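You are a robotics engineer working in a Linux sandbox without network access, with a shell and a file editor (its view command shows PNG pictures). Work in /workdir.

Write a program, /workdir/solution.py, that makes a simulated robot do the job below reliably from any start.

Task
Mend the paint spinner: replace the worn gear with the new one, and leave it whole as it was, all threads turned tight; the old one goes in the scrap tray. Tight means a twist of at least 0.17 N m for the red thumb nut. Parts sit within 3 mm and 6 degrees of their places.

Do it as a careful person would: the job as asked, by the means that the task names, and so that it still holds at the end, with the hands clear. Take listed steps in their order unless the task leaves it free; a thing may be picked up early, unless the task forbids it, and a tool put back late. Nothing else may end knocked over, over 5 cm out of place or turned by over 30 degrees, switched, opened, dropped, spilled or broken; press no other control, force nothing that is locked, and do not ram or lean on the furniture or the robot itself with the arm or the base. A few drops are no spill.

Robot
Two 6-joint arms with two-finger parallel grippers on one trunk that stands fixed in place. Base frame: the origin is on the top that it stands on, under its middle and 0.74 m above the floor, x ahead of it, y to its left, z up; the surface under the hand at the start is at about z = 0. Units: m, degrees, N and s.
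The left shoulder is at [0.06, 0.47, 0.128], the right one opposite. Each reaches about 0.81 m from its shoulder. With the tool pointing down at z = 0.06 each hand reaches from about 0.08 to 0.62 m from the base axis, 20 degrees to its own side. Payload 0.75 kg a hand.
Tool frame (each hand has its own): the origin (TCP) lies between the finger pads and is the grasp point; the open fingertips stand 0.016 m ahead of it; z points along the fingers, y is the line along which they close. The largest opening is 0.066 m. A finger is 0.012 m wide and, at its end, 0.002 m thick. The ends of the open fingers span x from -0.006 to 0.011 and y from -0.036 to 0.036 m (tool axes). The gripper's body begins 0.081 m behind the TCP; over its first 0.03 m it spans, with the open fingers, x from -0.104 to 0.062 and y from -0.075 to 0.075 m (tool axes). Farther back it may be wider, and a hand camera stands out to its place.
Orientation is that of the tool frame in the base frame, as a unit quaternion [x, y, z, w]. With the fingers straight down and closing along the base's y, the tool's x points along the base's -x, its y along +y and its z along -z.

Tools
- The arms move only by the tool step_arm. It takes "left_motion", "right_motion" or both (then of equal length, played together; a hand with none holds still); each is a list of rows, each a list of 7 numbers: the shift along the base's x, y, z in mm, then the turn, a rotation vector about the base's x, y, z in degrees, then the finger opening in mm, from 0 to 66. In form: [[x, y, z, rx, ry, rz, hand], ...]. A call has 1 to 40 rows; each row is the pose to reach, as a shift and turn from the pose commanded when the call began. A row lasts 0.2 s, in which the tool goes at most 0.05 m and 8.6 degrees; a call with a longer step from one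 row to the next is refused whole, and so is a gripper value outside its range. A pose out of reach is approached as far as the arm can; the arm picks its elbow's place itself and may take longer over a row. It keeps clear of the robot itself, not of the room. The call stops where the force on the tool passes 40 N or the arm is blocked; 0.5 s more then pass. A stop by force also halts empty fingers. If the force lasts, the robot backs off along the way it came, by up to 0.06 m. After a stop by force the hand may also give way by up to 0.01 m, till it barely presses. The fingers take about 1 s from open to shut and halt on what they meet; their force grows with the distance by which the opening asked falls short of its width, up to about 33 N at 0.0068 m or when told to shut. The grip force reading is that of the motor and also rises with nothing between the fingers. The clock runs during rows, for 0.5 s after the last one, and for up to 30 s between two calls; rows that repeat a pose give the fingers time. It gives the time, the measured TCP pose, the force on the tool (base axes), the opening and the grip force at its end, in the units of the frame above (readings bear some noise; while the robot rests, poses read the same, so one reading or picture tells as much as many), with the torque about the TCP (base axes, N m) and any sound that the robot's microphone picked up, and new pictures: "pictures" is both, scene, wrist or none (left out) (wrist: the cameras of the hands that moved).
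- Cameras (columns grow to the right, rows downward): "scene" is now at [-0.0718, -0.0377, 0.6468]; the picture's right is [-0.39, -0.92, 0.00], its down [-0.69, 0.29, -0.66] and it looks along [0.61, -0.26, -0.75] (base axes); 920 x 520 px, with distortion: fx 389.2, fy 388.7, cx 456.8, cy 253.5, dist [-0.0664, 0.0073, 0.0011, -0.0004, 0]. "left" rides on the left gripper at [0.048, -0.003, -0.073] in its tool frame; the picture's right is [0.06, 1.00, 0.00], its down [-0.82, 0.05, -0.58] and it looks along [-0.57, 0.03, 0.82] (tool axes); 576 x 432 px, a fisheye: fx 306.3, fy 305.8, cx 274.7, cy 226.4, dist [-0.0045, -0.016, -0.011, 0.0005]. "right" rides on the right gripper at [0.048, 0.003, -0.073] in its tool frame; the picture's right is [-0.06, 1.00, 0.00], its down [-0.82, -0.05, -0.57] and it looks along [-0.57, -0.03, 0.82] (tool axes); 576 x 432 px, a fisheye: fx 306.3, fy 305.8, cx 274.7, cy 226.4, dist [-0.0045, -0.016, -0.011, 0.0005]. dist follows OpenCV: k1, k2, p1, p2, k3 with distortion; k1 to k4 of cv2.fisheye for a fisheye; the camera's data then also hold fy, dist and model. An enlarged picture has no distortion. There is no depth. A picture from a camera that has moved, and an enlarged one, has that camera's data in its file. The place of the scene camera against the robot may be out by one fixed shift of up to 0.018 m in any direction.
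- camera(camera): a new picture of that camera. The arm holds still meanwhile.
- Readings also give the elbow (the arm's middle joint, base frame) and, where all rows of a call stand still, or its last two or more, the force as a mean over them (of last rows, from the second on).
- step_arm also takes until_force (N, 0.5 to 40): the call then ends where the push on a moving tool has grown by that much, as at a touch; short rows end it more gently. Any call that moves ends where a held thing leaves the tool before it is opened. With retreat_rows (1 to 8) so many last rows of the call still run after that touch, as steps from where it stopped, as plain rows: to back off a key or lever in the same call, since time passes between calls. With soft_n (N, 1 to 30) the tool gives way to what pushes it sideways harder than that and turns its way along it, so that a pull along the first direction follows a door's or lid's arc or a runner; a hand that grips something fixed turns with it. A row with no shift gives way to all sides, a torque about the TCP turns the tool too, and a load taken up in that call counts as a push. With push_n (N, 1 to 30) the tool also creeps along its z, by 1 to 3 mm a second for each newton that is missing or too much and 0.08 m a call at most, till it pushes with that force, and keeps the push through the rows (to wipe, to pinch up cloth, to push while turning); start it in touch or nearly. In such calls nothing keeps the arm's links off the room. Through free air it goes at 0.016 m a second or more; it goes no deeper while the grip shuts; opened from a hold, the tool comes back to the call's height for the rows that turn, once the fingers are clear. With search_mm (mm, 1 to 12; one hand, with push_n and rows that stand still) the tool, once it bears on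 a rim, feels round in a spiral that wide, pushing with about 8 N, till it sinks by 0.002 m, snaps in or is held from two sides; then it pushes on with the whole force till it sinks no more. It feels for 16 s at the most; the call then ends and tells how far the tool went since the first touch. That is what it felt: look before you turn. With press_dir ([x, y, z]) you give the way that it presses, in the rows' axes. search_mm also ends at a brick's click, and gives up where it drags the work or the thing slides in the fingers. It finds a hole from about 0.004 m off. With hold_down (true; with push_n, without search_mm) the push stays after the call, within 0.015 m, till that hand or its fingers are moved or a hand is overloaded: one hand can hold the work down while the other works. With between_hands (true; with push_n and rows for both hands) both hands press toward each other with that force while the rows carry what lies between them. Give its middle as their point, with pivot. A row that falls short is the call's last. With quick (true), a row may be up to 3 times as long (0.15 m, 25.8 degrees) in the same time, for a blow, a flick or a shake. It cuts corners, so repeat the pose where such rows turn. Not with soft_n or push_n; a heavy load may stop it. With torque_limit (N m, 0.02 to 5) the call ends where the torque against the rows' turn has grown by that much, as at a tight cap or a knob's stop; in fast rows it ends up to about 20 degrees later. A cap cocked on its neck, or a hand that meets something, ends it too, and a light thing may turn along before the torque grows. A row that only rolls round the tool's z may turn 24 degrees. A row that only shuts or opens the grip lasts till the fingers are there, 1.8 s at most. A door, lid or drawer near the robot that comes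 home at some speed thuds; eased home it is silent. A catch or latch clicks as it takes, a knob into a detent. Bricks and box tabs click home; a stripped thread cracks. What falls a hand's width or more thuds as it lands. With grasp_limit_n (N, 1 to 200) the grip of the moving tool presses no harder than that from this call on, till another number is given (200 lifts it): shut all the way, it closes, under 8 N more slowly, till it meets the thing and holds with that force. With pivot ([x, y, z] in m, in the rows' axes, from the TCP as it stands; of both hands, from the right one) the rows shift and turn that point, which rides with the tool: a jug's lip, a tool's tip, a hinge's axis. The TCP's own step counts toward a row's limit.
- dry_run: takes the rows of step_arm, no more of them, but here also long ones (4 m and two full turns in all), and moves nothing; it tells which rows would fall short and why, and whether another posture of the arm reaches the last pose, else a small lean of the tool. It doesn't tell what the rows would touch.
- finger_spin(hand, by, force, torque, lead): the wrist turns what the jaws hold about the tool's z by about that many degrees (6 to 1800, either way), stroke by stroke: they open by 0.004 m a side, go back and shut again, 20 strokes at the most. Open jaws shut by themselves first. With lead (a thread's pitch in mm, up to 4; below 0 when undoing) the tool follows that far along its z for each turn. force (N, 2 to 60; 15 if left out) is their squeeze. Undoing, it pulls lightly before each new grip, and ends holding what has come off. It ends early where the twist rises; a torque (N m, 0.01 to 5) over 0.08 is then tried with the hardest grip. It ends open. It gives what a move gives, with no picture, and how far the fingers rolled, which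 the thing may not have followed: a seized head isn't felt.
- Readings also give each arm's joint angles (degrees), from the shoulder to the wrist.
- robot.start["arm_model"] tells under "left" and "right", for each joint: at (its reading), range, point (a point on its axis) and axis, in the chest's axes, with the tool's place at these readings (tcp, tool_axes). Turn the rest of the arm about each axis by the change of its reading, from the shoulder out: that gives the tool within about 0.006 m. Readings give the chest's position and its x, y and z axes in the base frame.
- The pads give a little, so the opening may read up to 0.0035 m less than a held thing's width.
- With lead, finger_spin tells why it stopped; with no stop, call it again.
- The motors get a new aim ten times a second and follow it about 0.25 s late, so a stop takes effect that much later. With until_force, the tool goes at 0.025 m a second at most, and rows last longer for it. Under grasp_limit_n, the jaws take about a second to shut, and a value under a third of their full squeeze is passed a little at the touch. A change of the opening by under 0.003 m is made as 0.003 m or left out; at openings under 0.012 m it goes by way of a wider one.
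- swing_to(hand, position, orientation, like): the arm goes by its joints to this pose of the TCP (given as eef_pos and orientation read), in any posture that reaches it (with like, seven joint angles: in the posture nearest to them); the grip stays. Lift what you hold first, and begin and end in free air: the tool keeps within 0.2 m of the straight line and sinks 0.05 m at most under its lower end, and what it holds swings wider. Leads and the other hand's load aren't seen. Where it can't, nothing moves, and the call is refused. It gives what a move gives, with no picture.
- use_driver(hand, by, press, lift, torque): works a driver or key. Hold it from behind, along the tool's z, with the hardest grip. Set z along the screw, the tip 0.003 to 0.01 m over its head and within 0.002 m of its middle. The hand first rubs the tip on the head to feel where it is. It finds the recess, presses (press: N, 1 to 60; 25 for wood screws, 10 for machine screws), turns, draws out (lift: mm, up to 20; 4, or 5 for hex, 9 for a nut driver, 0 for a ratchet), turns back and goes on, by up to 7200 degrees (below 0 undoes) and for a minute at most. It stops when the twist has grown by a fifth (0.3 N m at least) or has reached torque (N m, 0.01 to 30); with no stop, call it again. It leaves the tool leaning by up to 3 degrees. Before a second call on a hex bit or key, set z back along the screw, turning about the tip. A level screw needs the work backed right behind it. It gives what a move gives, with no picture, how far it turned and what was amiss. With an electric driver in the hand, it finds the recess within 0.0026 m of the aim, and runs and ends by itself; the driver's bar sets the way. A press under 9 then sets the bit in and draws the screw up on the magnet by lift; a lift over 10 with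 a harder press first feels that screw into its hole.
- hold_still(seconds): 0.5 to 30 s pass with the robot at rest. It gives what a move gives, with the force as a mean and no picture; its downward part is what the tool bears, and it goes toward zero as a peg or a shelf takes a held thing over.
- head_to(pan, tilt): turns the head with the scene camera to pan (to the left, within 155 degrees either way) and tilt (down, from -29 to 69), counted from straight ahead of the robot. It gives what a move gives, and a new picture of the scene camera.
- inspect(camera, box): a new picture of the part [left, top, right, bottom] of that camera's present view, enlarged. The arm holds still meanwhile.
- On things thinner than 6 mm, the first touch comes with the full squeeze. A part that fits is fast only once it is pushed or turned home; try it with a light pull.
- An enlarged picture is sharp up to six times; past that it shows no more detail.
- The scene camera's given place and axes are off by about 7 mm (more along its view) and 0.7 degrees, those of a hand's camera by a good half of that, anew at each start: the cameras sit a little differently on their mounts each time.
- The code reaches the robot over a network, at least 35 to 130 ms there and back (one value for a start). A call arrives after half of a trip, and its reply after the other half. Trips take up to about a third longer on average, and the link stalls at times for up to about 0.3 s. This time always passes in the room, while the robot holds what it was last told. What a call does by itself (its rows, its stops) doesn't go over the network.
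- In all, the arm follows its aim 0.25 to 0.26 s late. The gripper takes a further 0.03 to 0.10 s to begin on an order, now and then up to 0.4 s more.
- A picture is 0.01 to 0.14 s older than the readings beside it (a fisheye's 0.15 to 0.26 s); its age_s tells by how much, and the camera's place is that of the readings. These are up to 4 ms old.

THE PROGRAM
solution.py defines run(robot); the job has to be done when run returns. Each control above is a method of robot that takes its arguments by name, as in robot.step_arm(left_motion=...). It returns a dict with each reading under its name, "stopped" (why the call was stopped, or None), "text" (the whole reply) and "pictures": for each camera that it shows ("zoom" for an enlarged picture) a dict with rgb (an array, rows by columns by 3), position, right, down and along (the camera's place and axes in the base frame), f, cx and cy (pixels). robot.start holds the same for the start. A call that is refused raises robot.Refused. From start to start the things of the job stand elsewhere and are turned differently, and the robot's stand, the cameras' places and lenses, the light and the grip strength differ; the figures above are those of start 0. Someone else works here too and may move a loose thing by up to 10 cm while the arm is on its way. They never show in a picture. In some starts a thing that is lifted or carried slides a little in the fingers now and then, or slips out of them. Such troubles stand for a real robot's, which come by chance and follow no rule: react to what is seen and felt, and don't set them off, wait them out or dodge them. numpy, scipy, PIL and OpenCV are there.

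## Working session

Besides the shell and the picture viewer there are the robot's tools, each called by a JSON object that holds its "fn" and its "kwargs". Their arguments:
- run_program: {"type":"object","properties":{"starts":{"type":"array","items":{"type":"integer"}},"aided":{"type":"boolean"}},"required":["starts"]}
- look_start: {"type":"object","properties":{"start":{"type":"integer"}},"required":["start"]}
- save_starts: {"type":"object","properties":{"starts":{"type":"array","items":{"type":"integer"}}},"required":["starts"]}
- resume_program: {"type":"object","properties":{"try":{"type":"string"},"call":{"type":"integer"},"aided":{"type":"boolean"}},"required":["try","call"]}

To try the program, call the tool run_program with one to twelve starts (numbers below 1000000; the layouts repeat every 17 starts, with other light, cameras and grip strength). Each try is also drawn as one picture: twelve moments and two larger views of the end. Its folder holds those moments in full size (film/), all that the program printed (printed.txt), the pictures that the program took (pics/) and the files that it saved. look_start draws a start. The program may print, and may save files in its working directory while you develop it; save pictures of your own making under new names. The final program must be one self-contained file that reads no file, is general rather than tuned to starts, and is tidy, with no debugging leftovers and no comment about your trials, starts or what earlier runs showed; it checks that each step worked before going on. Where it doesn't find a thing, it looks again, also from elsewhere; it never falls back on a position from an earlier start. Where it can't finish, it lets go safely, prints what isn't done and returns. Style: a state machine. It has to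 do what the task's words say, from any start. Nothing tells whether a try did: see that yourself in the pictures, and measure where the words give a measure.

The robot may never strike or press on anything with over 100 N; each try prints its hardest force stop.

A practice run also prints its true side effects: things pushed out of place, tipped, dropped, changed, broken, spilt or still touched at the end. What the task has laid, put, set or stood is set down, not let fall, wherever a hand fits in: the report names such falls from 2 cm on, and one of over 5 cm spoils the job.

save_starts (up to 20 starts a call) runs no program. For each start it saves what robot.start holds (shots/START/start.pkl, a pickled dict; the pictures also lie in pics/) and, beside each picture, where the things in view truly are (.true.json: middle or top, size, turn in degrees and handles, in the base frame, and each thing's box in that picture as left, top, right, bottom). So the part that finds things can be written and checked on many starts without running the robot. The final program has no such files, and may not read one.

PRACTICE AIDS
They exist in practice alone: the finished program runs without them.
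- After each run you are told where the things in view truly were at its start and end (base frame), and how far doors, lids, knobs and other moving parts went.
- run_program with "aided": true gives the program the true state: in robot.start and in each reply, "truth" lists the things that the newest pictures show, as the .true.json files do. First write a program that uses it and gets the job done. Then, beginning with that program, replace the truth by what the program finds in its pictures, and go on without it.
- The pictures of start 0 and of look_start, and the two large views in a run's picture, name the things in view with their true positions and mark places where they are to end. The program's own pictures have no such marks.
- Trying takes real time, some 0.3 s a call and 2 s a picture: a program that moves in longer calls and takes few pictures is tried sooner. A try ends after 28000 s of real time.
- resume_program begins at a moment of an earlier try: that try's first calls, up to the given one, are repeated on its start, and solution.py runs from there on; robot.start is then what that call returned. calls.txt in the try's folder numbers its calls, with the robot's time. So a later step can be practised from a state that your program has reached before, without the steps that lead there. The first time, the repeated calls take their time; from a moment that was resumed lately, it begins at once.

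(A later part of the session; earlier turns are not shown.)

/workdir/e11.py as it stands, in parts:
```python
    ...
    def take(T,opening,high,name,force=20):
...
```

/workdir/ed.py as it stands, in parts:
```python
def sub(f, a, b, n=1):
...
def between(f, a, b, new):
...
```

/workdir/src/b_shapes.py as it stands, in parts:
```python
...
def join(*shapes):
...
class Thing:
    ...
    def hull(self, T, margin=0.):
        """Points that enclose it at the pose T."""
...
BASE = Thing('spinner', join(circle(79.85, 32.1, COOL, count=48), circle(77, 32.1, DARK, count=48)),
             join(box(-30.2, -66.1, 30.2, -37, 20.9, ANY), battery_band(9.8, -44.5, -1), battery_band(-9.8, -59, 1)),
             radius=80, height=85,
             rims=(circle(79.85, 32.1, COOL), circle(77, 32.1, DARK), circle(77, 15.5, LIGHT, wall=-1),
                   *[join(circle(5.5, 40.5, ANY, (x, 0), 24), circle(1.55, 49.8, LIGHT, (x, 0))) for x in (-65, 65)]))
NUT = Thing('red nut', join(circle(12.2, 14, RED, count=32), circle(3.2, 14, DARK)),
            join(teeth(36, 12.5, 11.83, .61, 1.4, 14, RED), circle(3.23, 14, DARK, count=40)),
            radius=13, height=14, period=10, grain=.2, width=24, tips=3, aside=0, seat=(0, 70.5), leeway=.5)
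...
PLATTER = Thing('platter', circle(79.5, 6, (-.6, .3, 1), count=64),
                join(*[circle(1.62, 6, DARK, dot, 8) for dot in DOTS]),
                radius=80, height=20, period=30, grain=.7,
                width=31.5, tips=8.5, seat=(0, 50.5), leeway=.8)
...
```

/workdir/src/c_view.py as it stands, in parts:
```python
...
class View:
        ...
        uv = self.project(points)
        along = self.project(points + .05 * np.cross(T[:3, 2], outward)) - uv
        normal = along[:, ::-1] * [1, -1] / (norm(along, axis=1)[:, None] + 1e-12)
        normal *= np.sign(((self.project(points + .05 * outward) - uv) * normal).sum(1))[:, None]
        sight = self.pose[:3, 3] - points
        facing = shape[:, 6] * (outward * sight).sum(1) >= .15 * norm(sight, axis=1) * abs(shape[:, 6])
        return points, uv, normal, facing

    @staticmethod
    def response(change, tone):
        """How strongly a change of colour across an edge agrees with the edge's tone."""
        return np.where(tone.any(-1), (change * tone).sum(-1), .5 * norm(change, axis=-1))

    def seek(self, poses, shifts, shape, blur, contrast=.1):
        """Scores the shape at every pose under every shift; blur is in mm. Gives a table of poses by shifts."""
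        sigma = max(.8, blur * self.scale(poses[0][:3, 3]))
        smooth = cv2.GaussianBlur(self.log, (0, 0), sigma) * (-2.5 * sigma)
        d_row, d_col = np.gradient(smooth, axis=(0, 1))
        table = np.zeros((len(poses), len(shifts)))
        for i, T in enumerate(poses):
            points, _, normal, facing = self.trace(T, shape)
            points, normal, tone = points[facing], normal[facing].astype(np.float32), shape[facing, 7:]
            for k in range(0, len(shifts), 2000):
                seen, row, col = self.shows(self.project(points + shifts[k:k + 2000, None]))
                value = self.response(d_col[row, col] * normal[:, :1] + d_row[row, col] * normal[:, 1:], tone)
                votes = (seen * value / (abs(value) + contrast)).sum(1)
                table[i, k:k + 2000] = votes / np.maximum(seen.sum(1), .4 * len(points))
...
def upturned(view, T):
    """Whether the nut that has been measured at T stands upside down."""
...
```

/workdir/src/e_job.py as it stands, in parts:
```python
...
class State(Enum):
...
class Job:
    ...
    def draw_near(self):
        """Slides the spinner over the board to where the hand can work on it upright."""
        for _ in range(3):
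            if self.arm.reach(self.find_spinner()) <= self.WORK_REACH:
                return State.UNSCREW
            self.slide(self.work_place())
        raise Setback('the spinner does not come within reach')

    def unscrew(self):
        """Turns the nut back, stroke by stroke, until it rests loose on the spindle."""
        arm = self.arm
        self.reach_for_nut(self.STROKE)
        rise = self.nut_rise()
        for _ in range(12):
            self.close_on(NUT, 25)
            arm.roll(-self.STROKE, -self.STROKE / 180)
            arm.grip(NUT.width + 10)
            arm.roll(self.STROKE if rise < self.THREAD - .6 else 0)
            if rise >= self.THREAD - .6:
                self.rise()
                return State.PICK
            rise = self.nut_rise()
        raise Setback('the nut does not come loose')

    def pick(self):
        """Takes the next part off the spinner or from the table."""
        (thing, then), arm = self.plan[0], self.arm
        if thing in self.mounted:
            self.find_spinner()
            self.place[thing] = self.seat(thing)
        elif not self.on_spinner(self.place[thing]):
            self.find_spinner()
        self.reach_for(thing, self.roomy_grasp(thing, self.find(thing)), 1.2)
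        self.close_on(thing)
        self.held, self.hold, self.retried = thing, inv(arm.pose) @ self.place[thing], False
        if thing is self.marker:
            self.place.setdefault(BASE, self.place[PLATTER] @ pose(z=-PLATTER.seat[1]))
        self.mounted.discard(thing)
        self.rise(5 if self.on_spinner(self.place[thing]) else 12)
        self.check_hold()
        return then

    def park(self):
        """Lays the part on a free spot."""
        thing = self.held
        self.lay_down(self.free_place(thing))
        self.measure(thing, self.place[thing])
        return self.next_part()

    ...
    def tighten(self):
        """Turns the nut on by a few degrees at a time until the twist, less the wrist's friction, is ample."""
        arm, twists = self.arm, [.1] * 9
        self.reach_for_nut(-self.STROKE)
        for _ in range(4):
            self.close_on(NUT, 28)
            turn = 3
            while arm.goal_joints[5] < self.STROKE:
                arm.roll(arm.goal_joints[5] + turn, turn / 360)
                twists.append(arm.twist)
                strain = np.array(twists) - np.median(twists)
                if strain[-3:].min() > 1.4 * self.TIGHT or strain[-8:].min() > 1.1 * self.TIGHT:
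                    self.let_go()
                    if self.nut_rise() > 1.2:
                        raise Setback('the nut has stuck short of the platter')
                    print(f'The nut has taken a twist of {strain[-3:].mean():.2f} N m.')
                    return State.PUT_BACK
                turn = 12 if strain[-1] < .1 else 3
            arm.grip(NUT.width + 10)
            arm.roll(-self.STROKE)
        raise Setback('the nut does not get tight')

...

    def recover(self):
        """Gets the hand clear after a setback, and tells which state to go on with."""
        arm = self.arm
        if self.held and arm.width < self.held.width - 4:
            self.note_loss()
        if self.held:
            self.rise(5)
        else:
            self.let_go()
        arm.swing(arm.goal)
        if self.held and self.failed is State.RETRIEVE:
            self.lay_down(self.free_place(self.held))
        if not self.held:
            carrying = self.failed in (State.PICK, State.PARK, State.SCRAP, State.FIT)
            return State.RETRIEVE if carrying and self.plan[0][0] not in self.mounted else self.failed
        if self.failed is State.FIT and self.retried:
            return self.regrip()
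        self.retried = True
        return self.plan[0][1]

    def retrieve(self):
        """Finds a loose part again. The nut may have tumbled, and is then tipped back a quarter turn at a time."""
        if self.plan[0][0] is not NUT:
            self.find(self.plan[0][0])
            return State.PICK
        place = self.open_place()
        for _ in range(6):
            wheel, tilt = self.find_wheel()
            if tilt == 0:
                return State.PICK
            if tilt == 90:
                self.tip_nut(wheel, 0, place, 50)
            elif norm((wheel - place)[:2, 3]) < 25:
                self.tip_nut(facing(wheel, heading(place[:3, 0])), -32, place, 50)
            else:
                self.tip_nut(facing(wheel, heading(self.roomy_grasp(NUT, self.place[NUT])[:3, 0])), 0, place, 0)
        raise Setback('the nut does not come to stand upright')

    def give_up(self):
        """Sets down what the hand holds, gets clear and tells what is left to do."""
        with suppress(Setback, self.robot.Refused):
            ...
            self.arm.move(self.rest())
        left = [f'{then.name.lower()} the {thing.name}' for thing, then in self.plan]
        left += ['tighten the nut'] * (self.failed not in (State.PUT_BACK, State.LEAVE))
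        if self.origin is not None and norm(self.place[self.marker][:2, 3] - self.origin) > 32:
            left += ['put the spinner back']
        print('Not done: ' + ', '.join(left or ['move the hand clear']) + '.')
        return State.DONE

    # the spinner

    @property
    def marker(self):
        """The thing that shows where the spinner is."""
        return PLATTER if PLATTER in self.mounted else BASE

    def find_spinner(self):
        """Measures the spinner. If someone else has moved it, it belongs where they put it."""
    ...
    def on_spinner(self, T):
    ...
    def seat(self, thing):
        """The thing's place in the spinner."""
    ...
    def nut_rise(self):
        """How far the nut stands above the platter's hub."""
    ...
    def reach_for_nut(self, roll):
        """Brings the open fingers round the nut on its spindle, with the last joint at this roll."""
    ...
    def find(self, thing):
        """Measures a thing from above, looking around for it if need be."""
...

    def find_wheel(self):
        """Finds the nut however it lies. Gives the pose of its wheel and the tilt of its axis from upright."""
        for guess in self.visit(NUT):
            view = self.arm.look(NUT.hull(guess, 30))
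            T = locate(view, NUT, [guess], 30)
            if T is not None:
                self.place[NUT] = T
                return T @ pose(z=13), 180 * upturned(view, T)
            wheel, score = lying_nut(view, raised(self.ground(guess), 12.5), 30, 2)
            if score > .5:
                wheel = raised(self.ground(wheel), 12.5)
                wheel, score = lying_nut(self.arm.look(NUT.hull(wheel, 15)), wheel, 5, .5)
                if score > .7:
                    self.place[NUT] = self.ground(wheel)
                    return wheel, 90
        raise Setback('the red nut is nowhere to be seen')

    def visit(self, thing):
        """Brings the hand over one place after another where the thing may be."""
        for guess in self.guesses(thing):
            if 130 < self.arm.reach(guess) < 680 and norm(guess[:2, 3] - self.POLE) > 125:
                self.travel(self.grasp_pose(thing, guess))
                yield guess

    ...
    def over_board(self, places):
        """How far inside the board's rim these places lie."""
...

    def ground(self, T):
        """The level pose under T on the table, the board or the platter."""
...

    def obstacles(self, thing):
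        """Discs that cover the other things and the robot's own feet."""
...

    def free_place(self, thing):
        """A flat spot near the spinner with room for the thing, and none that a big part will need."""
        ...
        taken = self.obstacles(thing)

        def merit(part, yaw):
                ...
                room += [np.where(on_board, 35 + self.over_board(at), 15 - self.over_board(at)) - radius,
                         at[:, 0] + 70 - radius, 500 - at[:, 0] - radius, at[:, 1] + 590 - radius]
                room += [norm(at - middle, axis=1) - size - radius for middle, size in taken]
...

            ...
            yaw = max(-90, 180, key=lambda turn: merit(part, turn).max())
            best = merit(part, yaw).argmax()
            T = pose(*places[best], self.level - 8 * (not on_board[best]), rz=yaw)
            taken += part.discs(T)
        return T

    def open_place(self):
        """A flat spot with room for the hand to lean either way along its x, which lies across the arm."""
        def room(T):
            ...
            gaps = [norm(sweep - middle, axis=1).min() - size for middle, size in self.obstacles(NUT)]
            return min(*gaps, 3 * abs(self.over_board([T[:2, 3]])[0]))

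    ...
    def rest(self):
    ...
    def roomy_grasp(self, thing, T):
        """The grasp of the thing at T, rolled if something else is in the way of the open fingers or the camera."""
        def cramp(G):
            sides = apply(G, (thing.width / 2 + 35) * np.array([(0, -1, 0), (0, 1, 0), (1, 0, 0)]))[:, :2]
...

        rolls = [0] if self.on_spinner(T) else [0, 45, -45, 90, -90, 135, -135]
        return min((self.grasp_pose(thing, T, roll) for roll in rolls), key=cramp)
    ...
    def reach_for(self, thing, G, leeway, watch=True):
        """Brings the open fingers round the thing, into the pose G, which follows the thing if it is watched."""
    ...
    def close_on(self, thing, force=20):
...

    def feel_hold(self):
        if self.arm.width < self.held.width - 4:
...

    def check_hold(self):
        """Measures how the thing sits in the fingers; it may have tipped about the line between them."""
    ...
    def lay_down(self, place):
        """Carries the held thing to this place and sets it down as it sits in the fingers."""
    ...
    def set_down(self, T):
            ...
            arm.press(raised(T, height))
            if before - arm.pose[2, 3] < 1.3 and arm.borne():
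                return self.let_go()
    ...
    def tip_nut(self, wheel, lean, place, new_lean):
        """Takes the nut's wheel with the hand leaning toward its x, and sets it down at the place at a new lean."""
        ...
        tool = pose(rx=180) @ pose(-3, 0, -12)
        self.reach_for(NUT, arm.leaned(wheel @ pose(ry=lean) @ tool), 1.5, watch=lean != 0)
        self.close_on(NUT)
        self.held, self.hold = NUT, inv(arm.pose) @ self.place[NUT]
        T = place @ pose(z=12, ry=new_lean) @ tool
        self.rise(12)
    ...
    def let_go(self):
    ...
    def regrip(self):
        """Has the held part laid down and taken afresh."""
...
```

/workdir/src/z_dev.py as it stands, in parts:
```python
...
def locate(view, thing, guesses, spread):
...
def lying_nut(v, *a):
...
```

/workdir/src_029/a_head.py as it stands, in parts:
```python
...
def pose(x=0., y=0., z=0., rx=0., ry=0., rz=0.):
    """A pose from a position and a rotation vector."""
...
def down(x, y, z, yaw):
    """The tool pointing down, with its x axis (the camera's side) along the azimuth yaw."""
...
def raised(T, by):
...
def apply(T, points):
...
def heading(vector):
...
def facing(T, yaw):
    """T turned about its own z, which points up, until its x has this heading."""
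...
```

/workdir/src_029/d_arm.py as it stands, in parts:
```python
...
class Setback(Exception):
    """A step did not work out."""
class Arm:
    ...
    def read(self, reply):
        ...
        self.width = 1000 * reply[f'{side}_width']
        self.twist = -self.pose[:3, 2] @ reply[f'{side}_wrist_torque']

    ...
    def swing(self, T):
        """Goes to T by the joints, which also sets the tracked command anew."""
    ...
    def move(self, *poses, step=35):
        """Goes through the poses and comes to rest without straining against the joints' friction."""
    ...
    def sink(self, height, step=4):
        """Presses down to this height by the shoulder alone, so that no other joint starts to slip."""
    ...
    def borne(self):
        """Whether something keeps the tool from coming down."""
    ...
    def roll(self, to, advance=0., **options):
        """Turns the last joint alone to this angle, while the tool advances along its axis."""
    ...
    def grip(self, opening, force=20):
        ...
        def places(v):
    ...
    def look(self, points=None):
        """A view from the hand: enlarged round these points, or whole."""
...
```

```bash
cd /workdir && cat > ea.py <<'E'
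from ed import *
sub(A,"        self.twist = -self","        self.thrust = reply[f'{side}_ft_force'][2]\n        self.twist = -self")
between(J,"    def unscrew(self):","    def park(self):",'''    def unscrew(self):
        """Turns the nut back, stroke by stroke, until a light pull lifts it off the spindle."""
        arm, rise = self.arm, np.inf
        self.reach_for_nut(self.STROKE)
        for _ in range(12):
            rise = min(self.nut_rise(), rise + 1.2)
            self.close_on(NUT, 25)
            arm.roll(-self.STROKE, -self.STROKE / 180)
            if rise > self.THREAD - .7:
                self.take(NUT)
                arm.move(raised(arm.goal, 13), step=4)
                if arm.thrust > -8.5:
                    return self.lift()
                self.held, self.mounted = None, self.mounted | {NUT}
                arm.move(raised(arm.goal, -13), step=4)
            arm.grip(NUT.width + 10)
            arm.roll(self.STROKE)
        raise Setback('the nut does not come loose')

    def pick(self):
        """Takes the next part off the spinner or from the table."""
        thing = self.plan[0][0]
        if thing in self.mounted:
            self.find_spinner()
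            self.place[thing] = self.seat(thing)
        elif not self.on_spinner(self.place[thing]):
            self.find_spinner()
        self.reach_for(thing, self.roomy_grasp(thing, self.find(thing)), 1.2)
        self.close_on(thing)
        if thing is self.marker:
            self.place[BASE] = self.place[PLATTER] @ pose(z=-PLATTER.seat[1])
        self.take(thing)
        return self.lift()

''')
between(J,"    def recover(self):","    # the spinner",'''    def recover(self):
        """Gets the hand clear after a setback, and tells which state to go on with."""
        self.get_clear()
        if self.held and self.failed is State.RETRIEVE:
            self.lay_down(self.free_place(self.held))
        if not self.held:
            carrying = self.failed in (State.UNSCREW, State.PICK, State.PARK, State.SCRAP, State.FIT)
            return State.RETRIEVE if carrying and self.plan[0][0] not in self.mounted else self.failed
        if self.failed is State.FIT and self.retried:
            return self.regrip()
        self.retried = True
        return self.plan[0][1]

    def retrieve(self):
        """Finds a loose part again. The nut may have tumbled, and is then tipped back a quarter turn at a time."""
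        if self.plan[0][0] is not NUT:
            self.find(self.plan[0][0])
            return State.PICK
        place = self.open_place()
        for _ in range(6):
            wheel, tilt = self.find_wheel()
            if tilt == 0:
                return State.PICK
            if tilt == 90:
                self.tip_nut(wheel, -14, place, 50)
            elif norm((wheel - place)[:2, 3]) < 25:
                self.tip_nut(facing(wheel, heading(place[:3, 0])), -32, place, 50)
            else:
                self.tip_nut(facing(wheel, heading(self.roomy_grasp(NUT, self.place[NUT])[:3, 0])), 0, place, 0)
        raise Setback('the nut does not come to stand upright')

    def give_up(self):
        """Sets down what the hand holds, gets clear and tells what is left to do."""
        with suppress(Setback, self.robot.Refused):
            self.get_clear()
            if self.held:
                self.lay_down(self.free_place(self.held))
        with suppress(Setback, self.robot.Refused):
            self.let_go()
            self.arm.move(self.rest())
        left = [f'{then.name.lower()} the {thing.name}' for thing, then in self.plan]
        left += ['tighten the nut'] * (self.failed not in (State.PUT_BACK, State.LEAVE))
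        if self.origin is not None and norm(self.place[self.marker][:2, 3] - self.origin) > 32:
            left += ['put the spinner back']
        print('Not done: ' + ', '.join(left or ['move the hand clear']) + '.')
        return State.DONE

''')
between(J,"    def find_wheel(self):","    def visit(",'''    def find_wheel(self):
        """Finds the nut however it lies. Gives the pose at which to take its wheel, and the tilt of its axis."""
        for guess in self.visit(NUT):
            view = self.arm.look(NUT.hull(guess, 30))
            T = locate(view, NUT, [guess], 30)
            if T is not None:
                self.place[NUT] = T
                return self.ground(T, 8.5), 180 * upturned(view, T)
            wheel, score = lying_nut(view, self.ground(guess, 12.5), 30, 2)
            if score > .7:
                wheel, _ = lying_nut(self.arm.look(NUT.hull(wheel, 15)), self.ground(wheel, 12.5), 5, .5)
                self.place[NUT] = self.ground(wheel)
                return wheel, 90
        raise Setback('the red nut is nowhere to be seen')

''')
between(J,"    def ground(self, T):","    def obstacles(",'''    @staticmethod
    def over_table(places):
        """How far inside the part of the table that is free of walls and edges these places lie."""
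        return np.min([places[:, 0] + 70, 500 - places[:, 0], places[:, 1] + 590], 0)

    def ground(self, T, height=0.):
        """The level pose at this height over what lies under T: the table, the board or the platter."""
        height += PLATTER.seat[1] + 6 if self.on_spinner(T) else -8 * (self.over_board([T[:2, 3]])[0] < 0)
        return pose(*T[:2, 3], self.level + height, rz=heading(T[:3, 0]))

''')
sub(J,"""                         at[:, 0] + 70 - radius, 500 - at[:, 0] - radius, at[:, 1] + 590 - radius]""","""                         self.over_table(at) - radius]""")
sub(J,"""            best = merit(part, yaw).argmax()
            T = pose(*places[best], self.level - 8 * (not on_board[best]), rz=yaw)
""","""            T = self.ground(pose(*places[merit(part, yaw).argmax()], rz=yaw))
""")
sub(J,"return min(*gaps, 3 * abs(self.over_board([T[:2, 3]])[0]))","return min(*gaps, *self.over_table(sweep) + 40, 3 * abs(self.over_board([T[:2, 3]])[0]))")
between(J,"        def cramp(G):","        rolls = [0]",'''        discs = self.obstacles(thing) + [(self.place[self.marker][:2, 3], BASE.radius + 32)]

        def cramp(G):
            sides = apply(G, (thing.width / 2 + 15) * np.array([(0, -1, 0), (0, 1, 0), (1, 0, 0)]))[:, :2]
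            return max(0, *(size - norm(sides - middle, axis=1).min() for middle, size in discs))

''')
sub(J,'''        for _ in range(3):
            if G[2, 3] + 1 < arm.pose[2, 3] < arm.goal[2, 3] + 7:
                arm.sink(arm.goal[2, 3] + G[2, 3] - arm.pose[2, 3])
''','''        for _ in range(4):
            if G[2, 3] + 1 < arm.pose[2, 3] < arm.goal[2, 3] + 7:
                arm.sink(arm.goal[2, 3] - min(2, arm.pose[2, 3] - G[2, 3]))
''')
between(J,"    def feel_hold(self):","    def check_hold(",'''    def take(self, thing):
        """Notes that the fingers hold the thing."""
        self.held, self.hold, self.retried = thing, inv(self.arm.pose) @ self.place[thing], False
        self.mounted.discard(thing)

    def lift(self):
        """Lifts the held part, slowly if it is on a pin, and tells what is to be done with it."""
        self.rise(5 if self.on_spinner(self.place[self.held]) else 12)
        self.check_hold()
        return self.plan[0][1]

    def feel_hold(self):
        if self.arm.width < self.held.width - 4:
            raise Setback(f'the {self.held.name} has slipped out')

    def get_clear(self):
        """Raises the hand after a setback. If a thing has slipped out, notes where it will have come down."""
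        thing, arm = self.held, self.arm
        if thing and arm.width < thing.width - 4:
            T = arm.pose @ self.hold
            self.place[thing], self.held = self.seat(thing) if self.on_spinner(T) else self.ground(T), None
        if self.held:
            self.rise(5)
        else:
            self.let_go()
        arm.swing(arm.goal)

''')
sub(J,"            if before - arm.pose[2, 3] < 1.3 and arm.borne():","            if arm.thrust > 11 or before - arm.pose[2, 3] < 1.3 and arm.borne():")
sub(J,"1.5, watch=lean != 0)","1.5, watch=False)")
sub(J,"""        self.held, self.hold = NUT, inv(arm.pose) @ self.place[NUT]
""","""        self.take(NUT)
""")
E
PYTHONPATH=. python3 ea.py && ./build.sh dev '{"drop":1,"p":0.9,"ph":0,"seed":5,"stop":["PICK",9],"const":{"PATIENCE":4}}' && awk 'length>120' src/[a-e]*.py; grep -n "note_loss\|setdefault" src/e_job.py
```

```text
1438 solution.py
{"drop":1,"p":0.9,"ph":0,"seed":5,"stop":["PICK",9],"const":{"PATIENCE":4}}
```

```bash
cd /workdir && cat dev.json && wc -l src/* && cat src/e_job*
```

```text
{"drop":1,"p":0.9,"ph":0,"seed":5,"stop":["PICK",9],"const":{"PATIENCE":4}}
   84 src/a_head.py
  128 src/b_shapes.py
  201 src/c_view.py
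  240 src/d_arm.py
  666 src/e_job.py
  119 src/z_dev.py
 1438 total

# ------------------------------------------------------------------------------------------ job

class State(Enum):
    SURVEY = auto()
    CALIBRATE = auto()
    DRAW_NEAR = auto()
    UNSCREW = auto()
    PICK = auto()
    PARK = auto()
    SCRAP = auto()
    FIT = auto()
    SCREW_ON = auto()
    TIGHTEN = auto()
    PUT_BACK = auto()
    LEAVE = auto()
    RECOVER = auto()
    RETRIEVE = auto()
    GIVE_UP = auto()
    DONE = auto()


class Job:
    """The state machine. Each state is a method that checks its own result and returns the next state."""

    WORK_REACH = 515        # the farthest from the shoulder that the hand works upright over the spinner
    STROKE = 160            # how far the last joint turns either way on the nut
    THREAD = 6              # the length of the nut's thread, with a pitch of 1
    TIGHT = .17             # the least twist in N m that counts as tight
    CLEAR = 127             # how high over the board the tool travels
    PATIENCE = 14           # how many setbacks it puts up with
    POLE = (-60, 0)         # the robot's own neck
    FIELD = (330, -130)     # the middle of the part of the table that it searches

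    def __init__(self, robot):
        self.robot, self.arm = robot, Arm(robot, 'right')
        self.plan = [(NUT, State.PARK), (PLATTER, State.PARK), (BRIDGE, State.PARK), (BLACK, State.PARK),
                     (WORN, State.SCRAP), (NEW, State.FIT), (BLACK, State.FIT), (BRIDGE, State.FIT),
                     (PLATTER, State.FIT), (NUT, State.FIT)]
        self.mounted = {WORN, BLACK, BRIDGE, PLATTER, NUT}
        self.place = {}             # where each loose thing was last seen
        self.held = None            # the thing in the hand
        self.hold = None            # its pose in the tool's frame
        self.board = None
        self.origin = None          # where the spinner belongs
        self.scene_shift = np.zeros(3)
        self.level = 8              # the height of the board's top
        self.failed = None          # the state of the last setback
        self.retried = False        # whether the held part has been tried twice in this grip

    def run(self):
        state, setbacks = State.SURVEY, 0
        while state is not State.DONE:
            try:
                state = getattr(self, state.name.lower())()
            except (Setback, self.robot.Refused) as setback:
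                print(f'{state.name}: {setback}')
                setbacks += 1
                self.failed = self.failed if state is State.RECOVER else state
                state = State.RECOVER if setbacks <= self.PATIENCE else State.GIVE_UP

    # states

    def survey(self):
        """Gets both arms out of the way and finds the things from the head."""
        Arm(self.robot, 'left').swing(down(250, 330, 220, 150))
        self.arm.swing(self.rest())
        for pan, tilt in (-15, 60), (-35, 55), (5, 55):
            view = self.overview(pan, tilt)
            turns = [pose(*self.FIELD, rz=a) for a in span(8, 1)]
            (board, _), = view.peaks(turns, level_grid(200, 4), BOARD_RIM, 3)
            depths = [board @ pose(z=z, rz=a) for z in span(24, 4) for a in span(1, .5)]
            (board, score), = view.peaks(depths, level_grid(30, 3), BOARD_RIM, 3)
            view.pose, self.board = (raised(T, -board[2, 3]) for T in (view.pose, board))
            heights = {PLATTER: self.level + PLATTER.seat[1], NEW: self.level, TRAY: self.level}
            found = {thing: spot(view, thing, pose(*self.FIELD, z), 300) for thing, z in heights.items()}
            if all(found.values()) and score > .4:
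                self.place = {thing: poses[0] for thing, poses in found.items()}
                self.scene_shift[2] = -board[2, 3]
                return State.CALIBRATE
        raise Setback('the things are not all in sight')

    def calibrate(self):
        """Finds how the hand and its camera truly stand, from several views of the platter."""
        arm, expected, sights = self.arm, self.place[PLATTER], []
        over = self.above(self.grasp_pose(PLATTER, self.find(PLATTER)))
        for roll, side in (-120, 0), (120, 0), (0, 45), (0, -45):
            arm.roll(roll)
            arm.move(over @ pose(abs(side) / 2, side, rz=roll))
            view = arm.look(PLATTER.hull(self.place[PLATTER], 15))
            platter = self.measure(PLATTER, self.place[PLATTER], view=view, spread=25)
            sights.append((arm.joints, inv(view.pose) @ platter))
        arm.move(over)
        arm.calibrate(sights)
        platter = self.find(PLATTER)
        self.origin, self.level = platter[:2, 3].copy(), platter[2, 3] - PLATTER.seat[1]
        shift = (platter - expected)[:3, 3]
        if norm(shift[:2]) < 50:
            self.scene_shift, self.board = self.scene_shift + shift, moved(self.board, shift)
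            self.place.update({thing: moved(self.place[thing], shift) for thing in (NEW, TRAY)})
        return State.DRAW_NEAR

    def draw_near(self):
        """Slides the spinner over the board to where the hand can work on it upright."""
        for _ in range(3):
            if self.arm.reach(self.find_spinner()) <= self.WORK_REACH:
                return State.UNSCREW
            self.slide(self.work_place())
        raise Setback('the spinner does not come within reach')

    def unscrew(self):
        """Turns the nut back, stroke by stroke, until a light pull lifts it off the spindle."""
        arm, rise = self.arm, np.inf
        self.reach_for_nut(self.STROKE)
        for _ in range(12):
            rise = min(self.nut_rise(), rise + 1.2)
            self.close_on(NUT, 25)
            arm.roll(-self.STROKE, -self.STROKE / 180)
            if rise > self.THREAD - .7:
                self.take(NUT)
                arm.move(raised(arm.goal, 13), step=4)
                if arm.thrust > -8.5:
                    return self.lift()
                self.held, self.mounted = None, self.mounted | {NUT}
                arm.move(raised(arm.goal, -13), step=4)
            arm.grip(NUT.width + 10)
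            arm.roll(self.STROKE)
        raise Setback('the nut does not come loose')

    def pick(self):
        """Takes the next part off the spinner or from the table."""
        thing = self.plan[0][0]
        if thing in self.mounted:
            self.find_spinner()
            self.place[thing] = self.seat(thing)
        elif not self.on_spinner(self.place[thing]):
            self.find_spinner()
        self.reach_for(thing, self.roomy_grasp(thing, self.find(thing)), 1.2)
        self.close_on(thing)
        if thing is self.marker:
            self.place[BASE] = self.place[PLATTER] @ pose(z=-PLATTER.seat[1])
        self.take(thing)
        return self.lift()

    def park(self):
        """Lays the part on a free spot."""
        thing = self.held
        self.lay_down(self.free_place(thing))
        self.measure(thing, self.place[thing])
        return self.next_part()

    def scrap(self):
        """Lays the worn gear in the middle of the tray."""
        tray = self.find(TRAY)
        self.lay_down(pose(*tray[:3, 3] + 4 * UP, rz=self.arm.bearing(tray) + 180))
        gear, tray = (self.measure(thing, self.place[thing]) for thing in (WORN, TRAY))
        if abs((inv(tray) @ gear)[:2, 3]).max() > 32:
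            raise Setback('the worn gear is not in the tray')
        return self.next_part()

    def fit(self):
        """Threads the part over its pin and takes it down to its seat."""
        thing, arm = self.held, self.arm
        loose = pose(z=self.THREAD * (thing is NUT))

        def entry():
            self.check_hold()
            if thing is not PLATTER:
                self.measure(self.marker, self.place[self.marker])
            return self.seat(thing) @ pose(z=thing.pin - thing.seat[1]) @ inv(self.hold)

        if self.retried and thing is not PLATTER:
            self.find_spinner()
        self.travel(self.seat(thing) @ inv(self.hold))
        tip = entry()
        if angle(self.hold[:3, 2], -UP) > 10:
            return self.regrip()
        tip = self.home_in(tip, entry, 8, thing.leeway, 0 if thing.round else thing.radius)
        arm.sink(tip[2, 3] - 7)
        if arm.pose[2, 3] > tip[2, 3] - 4:
            arm.sink(tip[2, 3] - 11)
        self.check_hold()
        part = inv(self.seat(thing)) @ arm.pose @ self.hold
        if part[2, 3] + thing.seat[1] > thing.pin - 2.5 or angle(part[:3, 2], UP) > 8:
            raise Setback(f'the {thing.name} missed its pin')
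        self.bed(self.seat(thing) @ loose)
        self.let_go()
        seat = self.seat(thing) @ loose
        for _ in range(2):
            if thing is not PLATTER:
                self.measure(self.marker, self.place[self.marker])
                seat = self.seat(thing) @ loose
            off = inv(seat) @ self.measure(thing, seat)
            if norm(off[:3, 3]) < 2.5 and angle(off[:3, 2], UP) < 4:
                self.mounted.add(thing)
                return self.next_part()
        raise Setback(f'the {thing.name} does not sit right')

    def screw_on(self):
        """Runs the nut down in whole strokes, for as long as none of them can reach the end of the thread."""
        arm = self.arm
        self.reach_for_nut(-self.STROKE)
        for _ in range(9):
            rise = self.nut_rise()
            if rise < 2.2:
                return State.TIGHTEN
            push = 3 * (rise > self.THREAD - 1)
            self.close_on(NUT, 8)
            arm.roll(self.STROKE, push + self.STROKE / 180, torque_limit=.15)
            arm.grip(NUT.width + 10)
            arm.roll(-self.STROKE, -push)
        raise Setback('the nut does not run down')

    def tighten(self):
        """Turns the nut on by a few degrees at a time until the twist, less the wrist's friction, is ample."""
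        arm, twists = self.arm, [.1] * 9
        self.reach_for_nut(-self.STROKE)
        for _ in range(4):
            self.close_on(NUT, 28)
            turn = 3
            while arm.goal_joints[5] < self.STROKE:
                arm.roll(arm.goal_joints[5] + turn, turn / 360)
                twists.append(arm.twist)
                strain = np.array(twists) - np.median(twists)
                if strain[-3:].min() > 1.4 * self.TIGHT or strain[-8:].min() > 1.1 * self.TIGHT:
                    self.let_go()
                    if self.nut_rise() > 1.2:
                        raise Setback('the nut has stuck short of the platter')
                    print(f'The nut has taken a twist of {strain[-3:].mean():.2f} N m.')
                    return State.PUT_BACK
                turn = 12 if strain[-1] < .1 else 3
            arm.grip(NUT.width + 10)
            arm.roll(-self.STROKE)
        raise Setback('the nut does not get tight')

    def put_back(self):
        """Slides the spinner back to where it stood."""
        for leeway in 18, 25, 32:
            if norm(self.find_spinner()[:2, 3] - self.origin) < leeway:
                return State.LEAVE
            self.slide(self.origin)
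        raise Setback('the spinner does not come back to its place')

    def leave(self):
        self.rise()
        self.arm.move(self.rest())
        print('The spinner is mended.')
        return State.DONE

    def recover(self):
        """Gets the hand clear after a setback, and tells which state to go on with."""
        self.get_clear()
        if self.held and self.failed is State.RETRIEVE:
            self.lay_down(self.free_place(self.held))
        if not self.held:
            carrying = self.failed in (State.UNSCREW, State.PICK, State.PARK, State.SCRAP, State.FIT)
            return State.RETRIEVE if carrying and self.plan[0][0] not in self.mounted else self.failed
        if self.failed is State.FIT and self.retried:
            return self.regrip()
        self.retried = True
        return self.plan[0][1]

    def retrieve(self):
        """Finds a loose part again. The nut may have tumbled, and is then tipped back a quarter turn at a time."""
        if self.plan[0][0] is not NUT:
            self.find(self.plan[0][0])
            return State.PICK
        place = self.open_place()
        for _ in range(6):
            wheel, tilt = self.find_wheel()
            if tilt == 0:
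                return State.PICK
            if tilt == 90:
                self.tip_nut(wheel, -14, place, 50)
            elif norm((wheel - place)[:2, 3]) < 25:
                self.tip_nut(facing(wheel, heading(place[:3, 0])), -32, place, 50)
            else:
                self.tip_nut(facing(wheel, heading(self.roomy_grasp(NUT, self.place[NUT])[:3, 0])), 0, place, 0)
        raise Setback('the nut does not come to stand upright')

    def give_up(self):
        """Sets down what the hand holds, gets clear and tells what is left to do."""
        with suppress(Setback, self.robot.Refused):
            self.get_clear()
            if self.held:
                self.lay_down(self.free_place(self.held))
        with suppress(Setback, self.robot.Refused):
            self.let_go()
            self.arm.move(self.rest())
        left = [f'{then.name.lower()} the {thing.name}' for thing, then in self.plan]
        left += ['tighten the nut'] * (self.failed not in (State.PUT_BACK, State.LEAVE))
        if self.origin is not None and norm(self.place[self.marker][:2, 3] - self.origin) > 32:
            left += ['put the spinner back']
        print('Not done: ' + ', '.join(left or ['move the hand clear']) + '.')
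        return State.DONE

    # the spinner

    @property
    def marker(self):
        """The thing that shows where the spinner is."""
        return PLATTER if PLATTER in self.mounted else BASE

    def find_spinner(self):
        """Measures the spinner. If someone else has moved it, it belongs where they put it."""
        last = self.place[self.marker]
        jump = (self.find(self.marker) - last)[:2, 3]
        if norm(jump) > 30:
            self.origin += jump
        return self.place[self.marker]

    def on_spinner(self, T):
        return norm((T - self.place[self.marker])[:2, 3]) < BASE.radius

    def seat(self, thing):
        """The thing's place in the spinner."""
        return self.place[self.marker] @ pose(thing.seat[0], 0, thing.seat[1] - self.marker.seat[1])

    def nut_rise(self):
        """How far the nut stands above the platter's hub."""
        platter = self.measure(PLATTER, self.place[PLATTER])
        return (inv(platter) @ self.measure(NUT, self.place[NUT]))[2, 3] - PLATTER.height

    def reach_for_nut(self, roll):
        """Brings the open fingers round the nut on its spindle, with the last joint at this roll."""
        self.find_spinner()
        self.reach_for(NUT, self.grasp_pose(NUT, self.measure(NUT, self.seat(NUT), spread=12), roll), .8)

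    def work_place(self):
< truncated lines 339-357 >
...efore, platter = arm.pose, self.place[PLATTER]
            left, turned = np.r_[to - platter[:2, 3], 0], wrap(gap(platter, here)[5], PLATTER.period)
            if norm(left) < 10:
                break
            way, sideways = left / norm(left), np.cross(UP, before[:3, 3] - arm.shoulder) / arm.reach(before)
            push = way * min(norm(left) + 5, 40) + sideways * (way @ sideways) * lead
            grasp = moved(grasp, turn=-turned * UP)
            try:
                arm.press(moved(grasp, (before - grasp)[:3, 3] * [1, 1, 0] + push), step=8)
            finally:
                self.place[PLATTER] = arm.pose @ inv(before) @ platter
            self.measure(PLATTER, self.place[PLATTER])
            if norm(gap(arm.pose, before)[:2]) < 4:
                lead = min(lead + 8, 50)
        self.let_go()

    # finding

    def measure(self, thing, *guesses, view=None, spread=8):
        """Measures a thing near one of the guesses with the hand's camera, and notes its place."""
        view = view or self.arm.look(thing.hull(guesses[0], spread))
        if self.held not in (None, thing):
            view.hide(self.held.hull(self.arm.pose @ self.hold, 2))
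        T = locate(view, thing, guesses, spread)
        if T is None:
            raise Setback(f'the {thing.name} is not where it should be')
        self.place[thing] = T
        return T

    def find(self, thing):
        """Measures a thing from above, looking around for it if need be."""
        for guess in self.visit(thing):
            with suppress(Setback):
                return self.measure(thing, guess, spread=30)
        raise Setback(f'the {thing.name} is nowhere to be seen')

    def find_wheel(self):
        """Finds the nut however it lies. Gives the pose at which to take its wheel, and the tilt of its axis."""
        for guess in self.visit(NUT):
            view = self.arm.look(NUT.hull(guess, 30))
            T = locate(view, NUT, [guess], 30)
            if T is not None:
                self.place[NUT] = T
                return self.ground(T, 8.5), 180 * upturned(view, T)
            wheel, score = lying_nut(view, self.ground(guess, 12.5), 30, 2)
            if score > .7:
                wheel, _ = lying_nut(self.arm.look(NUT.hull(wheel, 15)), self.ground(wheel, 12.5), 5, .5)
                self.place[NUT] = self.ground(wheel)
                return wheel, 90
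        raise Setback('the red nut is nowhere to be seen')

    def visit(self, thing):
        """Brings the hand over one place after another where the thing may be."""
        for guess in self.guesses(thing):
            if 130 < self.arm.reach(guess) < 680 and norm(guess[:2, 3] - self.POLE) > 125:
                self.travel(self.grasp_pose(thing, guess))
                yield guess

    def guesses(self, thing):
        """The thing's last place and its seat, then what the head sees, then what the hand sees from high up."""
        arm, last = self.arm, self.place[thing]
        yield last
        if thing.seat[1] and thing not in self.mounted:
            yield self.seat(thing)
        heights = sorted({self.level, self.level + thing.seat[1]}, key=lambda height: abs(height - last[2, 3]))
        middles = [pose(*last[:2, 3], height, rz=heading(last[:3, 0])) for height in heights]
        arm.move(self.rest())
        x, y = last[:2, 3] - self.POLE
        view = self.overview(heading([x, y]), min(65, heading([np.hypot(x, y), 650])))
        for middle in middles:
            yield from spot(view, thing, middle, 200)
        for yaw in arm.bearing(last) + np.array([180, 90, 270]):
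            self.rise()
            arm.move(arm.leaned(down(*last[:2, 3], 230, yaw) @ pose(x=90)))
            view = arm.look()
            for middle in middles:
                yield from spot(view, thing, middle, 160, count=2)

    def overview(self, pan, tilt):
        view = View(self.robot.head_to(pan=float(pan), tilt=float(tilt))['pictures']['scene'])
        view.pose = moved(view.pose, self.scene_shift)
        return view

    def over_board(self, places):
        """How far inside the board's rim these places lie."""
        local = apply(inv(self.board), np.c_[places, np.zeros(len(places))])
        return (abs(BOARD_RIM[:, :2]).max(0) - abs(local[:, :2])).min(1)

    @staticmethod
    def over_table(places):
        """How far inside the part of the table that is free of walls and edges these places lie."""
        return np.min([places[:, 0] + 70, 500 - places[:, 0], places[:, 1] + 590], 0)

    def ground(self, T, height=0.):
        """The level pose at this height over what lies under T: the table, the board or the platter."""
        height += PLATTER.seat[1] + 6 if self.on_spinner(T) else -8 * (self.over_board([T[:2, 3]])[0] < 0)
        return pose(*T[:2, 3], self.level + height, rz=heading(T[:3, 0]))

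    def obstacles(self, thing):
        """Discs that cover the other things and the robot's own feet."""
        discs = [disc for other, T in self.place.items() if other is not thing for disc in other.discs(T)]
        return discs + [(self.POLE, 110), (self.arm.shoulder[:2], 110)]

    def free_place(self, thing):
        """A flat spot near the spinner with room for the thing, and none that a big part will need."""
        places, shoulder = level_grid(400, 10)[:, :2] + [250, -150], self.arm.shoulder[:2]
        on_board, reach = self.over_board(places) > 0, norm(places - shoulder, axis=1)
        detour = norm(places - self.place[self.marker][:2, 3], axis=1)
        taken = self.obstacles(thing)

        def merit(part, yaw):
            room = [reach - 190, 520 - reach, norm(places - self.POLE, axis=1) - 190]
            for offset, radius in part.discs(pose(rz=yaw)):
                at = places + offset
                room += [np.where(on_board, 35 + self.over_board(at), 15 - self.over_board(at)) - radius,
                         self.over_table(at) - radius]
                room += [norm(at - middle, axis=1) - size - radius for middle, size in taken]
            return np.minimum(np.min(room, 0), 40) - .03 * detour

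        bigger = [part for part in (PLATTER, BRIDGE) if part in self.mounted and part.radius > thing.radius]
        for part in bigger + [thing]:
            yaw = max(-90, 180, key=lambda turn: merit(part, turn).max())
            T = self.ground(pose(*places[merit(part, yaw).argmax()], rz=yaw))
            taken += part.discs(T)
        return T

    def open_place(self):
        """A flat spot with room for the hand to lean either way along its x, which lies across the arm."""
        def room(T):
            sweep = apply(T, [(x, 0, 0) for x in (-100, 0, 130)])[:, :2]
            gaps = [norm(sweep - middle, axis=1).min() - size for middle, size in self.obstacles(NUT)]
            return min(*gaps, *self.over_table(sweep) + 40, 3 * abs(self.over_board([T[:2, 3]])[0]))

        spots = [pose(*self.arm.shoulder, rz=bearing) @ pose(reach, rz=side)
                 for bearing, reach, side in product(range(0, 75, 4), range(280, 460, 20), (-90, 90))]
        return self.ground(max(spots, key=room))

    # handling

    def rest(self):
        return down(*self.arm.shoulder[:2] + [230, 10], 230, 180)

    def grasp_pose(self, thing, T, roll=0):
        """The tool's pose that holds the thing at T: along the thing's x, or with the last joint at this roll."""
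        arm = self.arm
        pads = T @ pose(z=thing.tips + 4)
        if thing in (PLATTER, NUT) or thing.period < 180 and not self.on_spinner(T):
            pads = facing(pads, arm.bearing(T) + 180 - roll)
        pads = raised(arm.leaned(raised(pads @ pose(rx=180), 30)), -30)
        return pads @ pose(-thing.aside, 0, -12)

    def roomy_grasp(self, thing, T):
        """The grasp of the thing at T, rolled if something else is in the way of the open fingers or the camera."""
        discs = self.obstacles(thing) + [(self.place[self.marker][:2, 3], BASE.radius + 32)]

        def cramp(G):
            sides = apply(G, (thing.width / 2 + 15) * np.array([(0, -1, 0), (0, 1, 0), (1, 0, 0)]))[:, :2]
            return max(0, *(size - norm(sides - middle, axis=1).min() for middle, size in discs))

        rolls = [0] if self.on_spinner(T) else [0, 45, -45, 90, -90, 135, -135]
        return min((self.grasp_pose(thing, T, roll) for roll in rolls), key=cramp)

    def above(self, T):
        return self.arm.leaned(T @ pose(z=min(0, T[2, 3] - self.level - self.CLEAR)))

    def rise(self, step=20):
        way = self.level + self.CLEAR - self.arm.goal[2, 3]
        if way > 10:
            self.arm.move(self.arm.leaned(raised(self.arm.goal, way)), step=step)

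    def travel(self, T):
        """Goes over everything to a pose above T."""
        self.rise()
        self.arm.move(self.above(T))

    def home_in(self, T, look_again, height, leeway, lever=0):
        """Comes to rest where the shoulder alone will lower the tool into T, which look_again measures anew."""
        arm = self.arm

        def miss():
            off = gap(T, arm.swung(arm.pose, T[2, 3] - arm.pose[2, 3]))
            return max(norm(off[:2]) + lever * np.radians(abs(off[5])) / 2, norm(off[3:5]) * leeway)

        for attempt in range(20):
            arm.settle(arm.swung(T, height))
            enough = leeway * (1 + attempt / 15)
            if attempt == 0 or miss() < enough:
                T = look_again()
                if miss() < enough:
                    return T
        raise Setback('the hand does not come to rest on its mark')

    def reach_for(self, thing, G, leeway, watch=True):
        """Brings the open fingers round the thing, into the pose G, which follows the thing if it is watched."""
        arm = self.arm
        offset = inv(self.place[thing]) @ G
        arm.opening = thing.width + 22
        self.travel(G)
        G = self.home_in(G, lambda: self.measure(thing, self.place[thing]) @ offset if watch else G,
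                         thing.height - thing.tips + 6, leeway)
        arm.sink(G[2, 3] + 1, step=6)
        for _ in range(4):
            if G[2, 3] + 1 < arm.pose[2, 3] < arm.goal[2, 3] + 7:
                arm.sink(arm.goal[2, 3] - min(2, arm.pose[2, 3] - G[2, 3]))
        if arm.pose[2, 3] > G[2, 3] + 3:
            raise Setback(f'the fingers do not get round the {thing.name}')
        arm.relax()

    def close_on(self, thing, force=20):
        self.arm.grip(0, force)
        if not -3 < self.arm.width - thing.width < 2:
            raise Setback(f'the fingers have not got the {thing.name}')

    def take(self, thing):
        """Notes that the fingers hold the thing."""
        self.held, self.hold, self.retried = thing, inv(self.arm.pose) @ self.place[thing], False
        self.mounted.discard(thing)

    def lift(self):
        """Lifts the held part, slowly if it is on a pin, and tells what is to be done with it."""
        self.rise(5 if self.on_spinner(self.place[self.held]) else 12)
        self.check_hold()
        return self.plan[0][1]

    def feel_hold(self):
        if self.arm.width < self.held.width - 4:
            raise Setback(f'the {self.held.name} has slipped out')

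    def get_clear(self):
        """Raises the hand after a setback. If a thing has slipped out, notes where it will have come down."""
        thing, arm = self.held, self.arm
        if thing and arm.width < thing.width - 4:
            T = arm.pose @ self.hold
            self.place[thing], self.held = self.seat(thing) if self.on_spinner(T) else self.ground(T), None
        if self.held:
            self.rise(5)
        else:
            self.let_go()
        arm.swing(arm.goal)

    def check_hold(self):
        """Measures how the thing sits in the fingers; it may have tipped about the line between them."""
        thing, arm = self.held, self.arm
        self.feel_hold()
        last, pads = self.place[thing], pose(2.5, 0, 12)
        tipped = [arm.pose @ pads @ pose(ry=pitch) @ inv(pads) @ self.hold for pitch in (0, 9, -9, 18, -18, 27, -27)]
        hold = inv(arm.pose) @ self.measure(thing, *tipped)
        turn = heading(hold[:3, 0])
        self.place[thing], self.hold = last, hold @ pose(rz=turn - wrap(turn, thing.period))

    def bed(self, seat):
        """Takes the held part down its pin until its seat bears it, rocking it where teeth or posts hold it up."""
        thing, arm = self.held, self.arm
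        lowest, stalls = np.inf, 0
        while stalls < 6:
            height = (inv(seat) @ arm.pose @ self.hold)[2, 3]
            stalls = stalls + 1 if height > lowest - 1.5 else 0
            if height < (2.5 if stalls else 1) and arm.borne():
                return
            if height < -4:
                break
            rock = np.degrees(2 / thing.radius) * (-1) ** stalls * (stalls > 0 and height > 1)
            arm.press(seat @ pose(z=max(height - 10, min(height, 0) - 5), rz=rock) @ inv(self.hold))
            lowest = min(lowest, height)
        raise Setback(f'the {thing.name} does not come down on its seat')

    def lay_down(self, place):
        """Carries the held thing to this place and sets it down as it sits in the fingers."""
        self.travel(place @ inv(self.hold))
        with suppress(Setback):
            self.check_hold()
        self.set_down(place @ inv(self.hold))

    def set_down(self, T):
        """Lowers the tool toward T until the held thing is borne, and lets go."""
        arm = self.arm
        self.feel_hold()
        arm.move(raised(T, 9))
        for height in range(5, -22, -3):
            before = arm.pose[2, 3]
            arm.press(raised(T, height))
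            if arm.thrust > 11 or before - arm.pose[2, 3] < 1.3 and arm.borne():
                return self.let_go()
        raise Setback(f'nothing bears the {self.held.name}')

    def tip_nut(self, wheel, lean, place, new_lean):
        """Takes the nut's wheel with the hand leaning toward its x, and sets it down at the place at a new lean."""
        arm, bearing = self.arm, self.arm.bearing(wheel)
        wheel = facing(wheel, bearing + 180 + np.clip(wrap(heading(wheel[:3, 0]) - bearing - 180), -165, 165))
        tool = pose(rx=180) @ pose(-3, 0, -12)
        self.reach_for(NUT, arm.leaned(wheel @ pose(ry=lean) @ tool), 1.5, watch=False)
        self.close_on(NUT)
        self.take(NUT)
        T = place @ pose(z=12, ry=new_lean) @ tool
        self.rise(12)
        arm.move(raised(T, self.CLEAR - 20))
        self.set_down(T)
        self.place[NUT] = place

    def let_go(self):
        arm = self.arm
        arm.relax()
        if self.held:
            self.place[self.held], self.held = arm.pose @ self.hold, None
        arm.grip(min(66, arm.width + 22))
        self.rise()

    def regrip(self):
        """Has the held part laid down and taken afresh."""
        self.plan.insert(0, (self.held, State.PARK))
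        return State.PARK

    def next_part(self):
        self.plan.pop(0)
        return State.PICK if self.plan else State.SCREW_ON


def run(robot):
    Job(robot).run()
```

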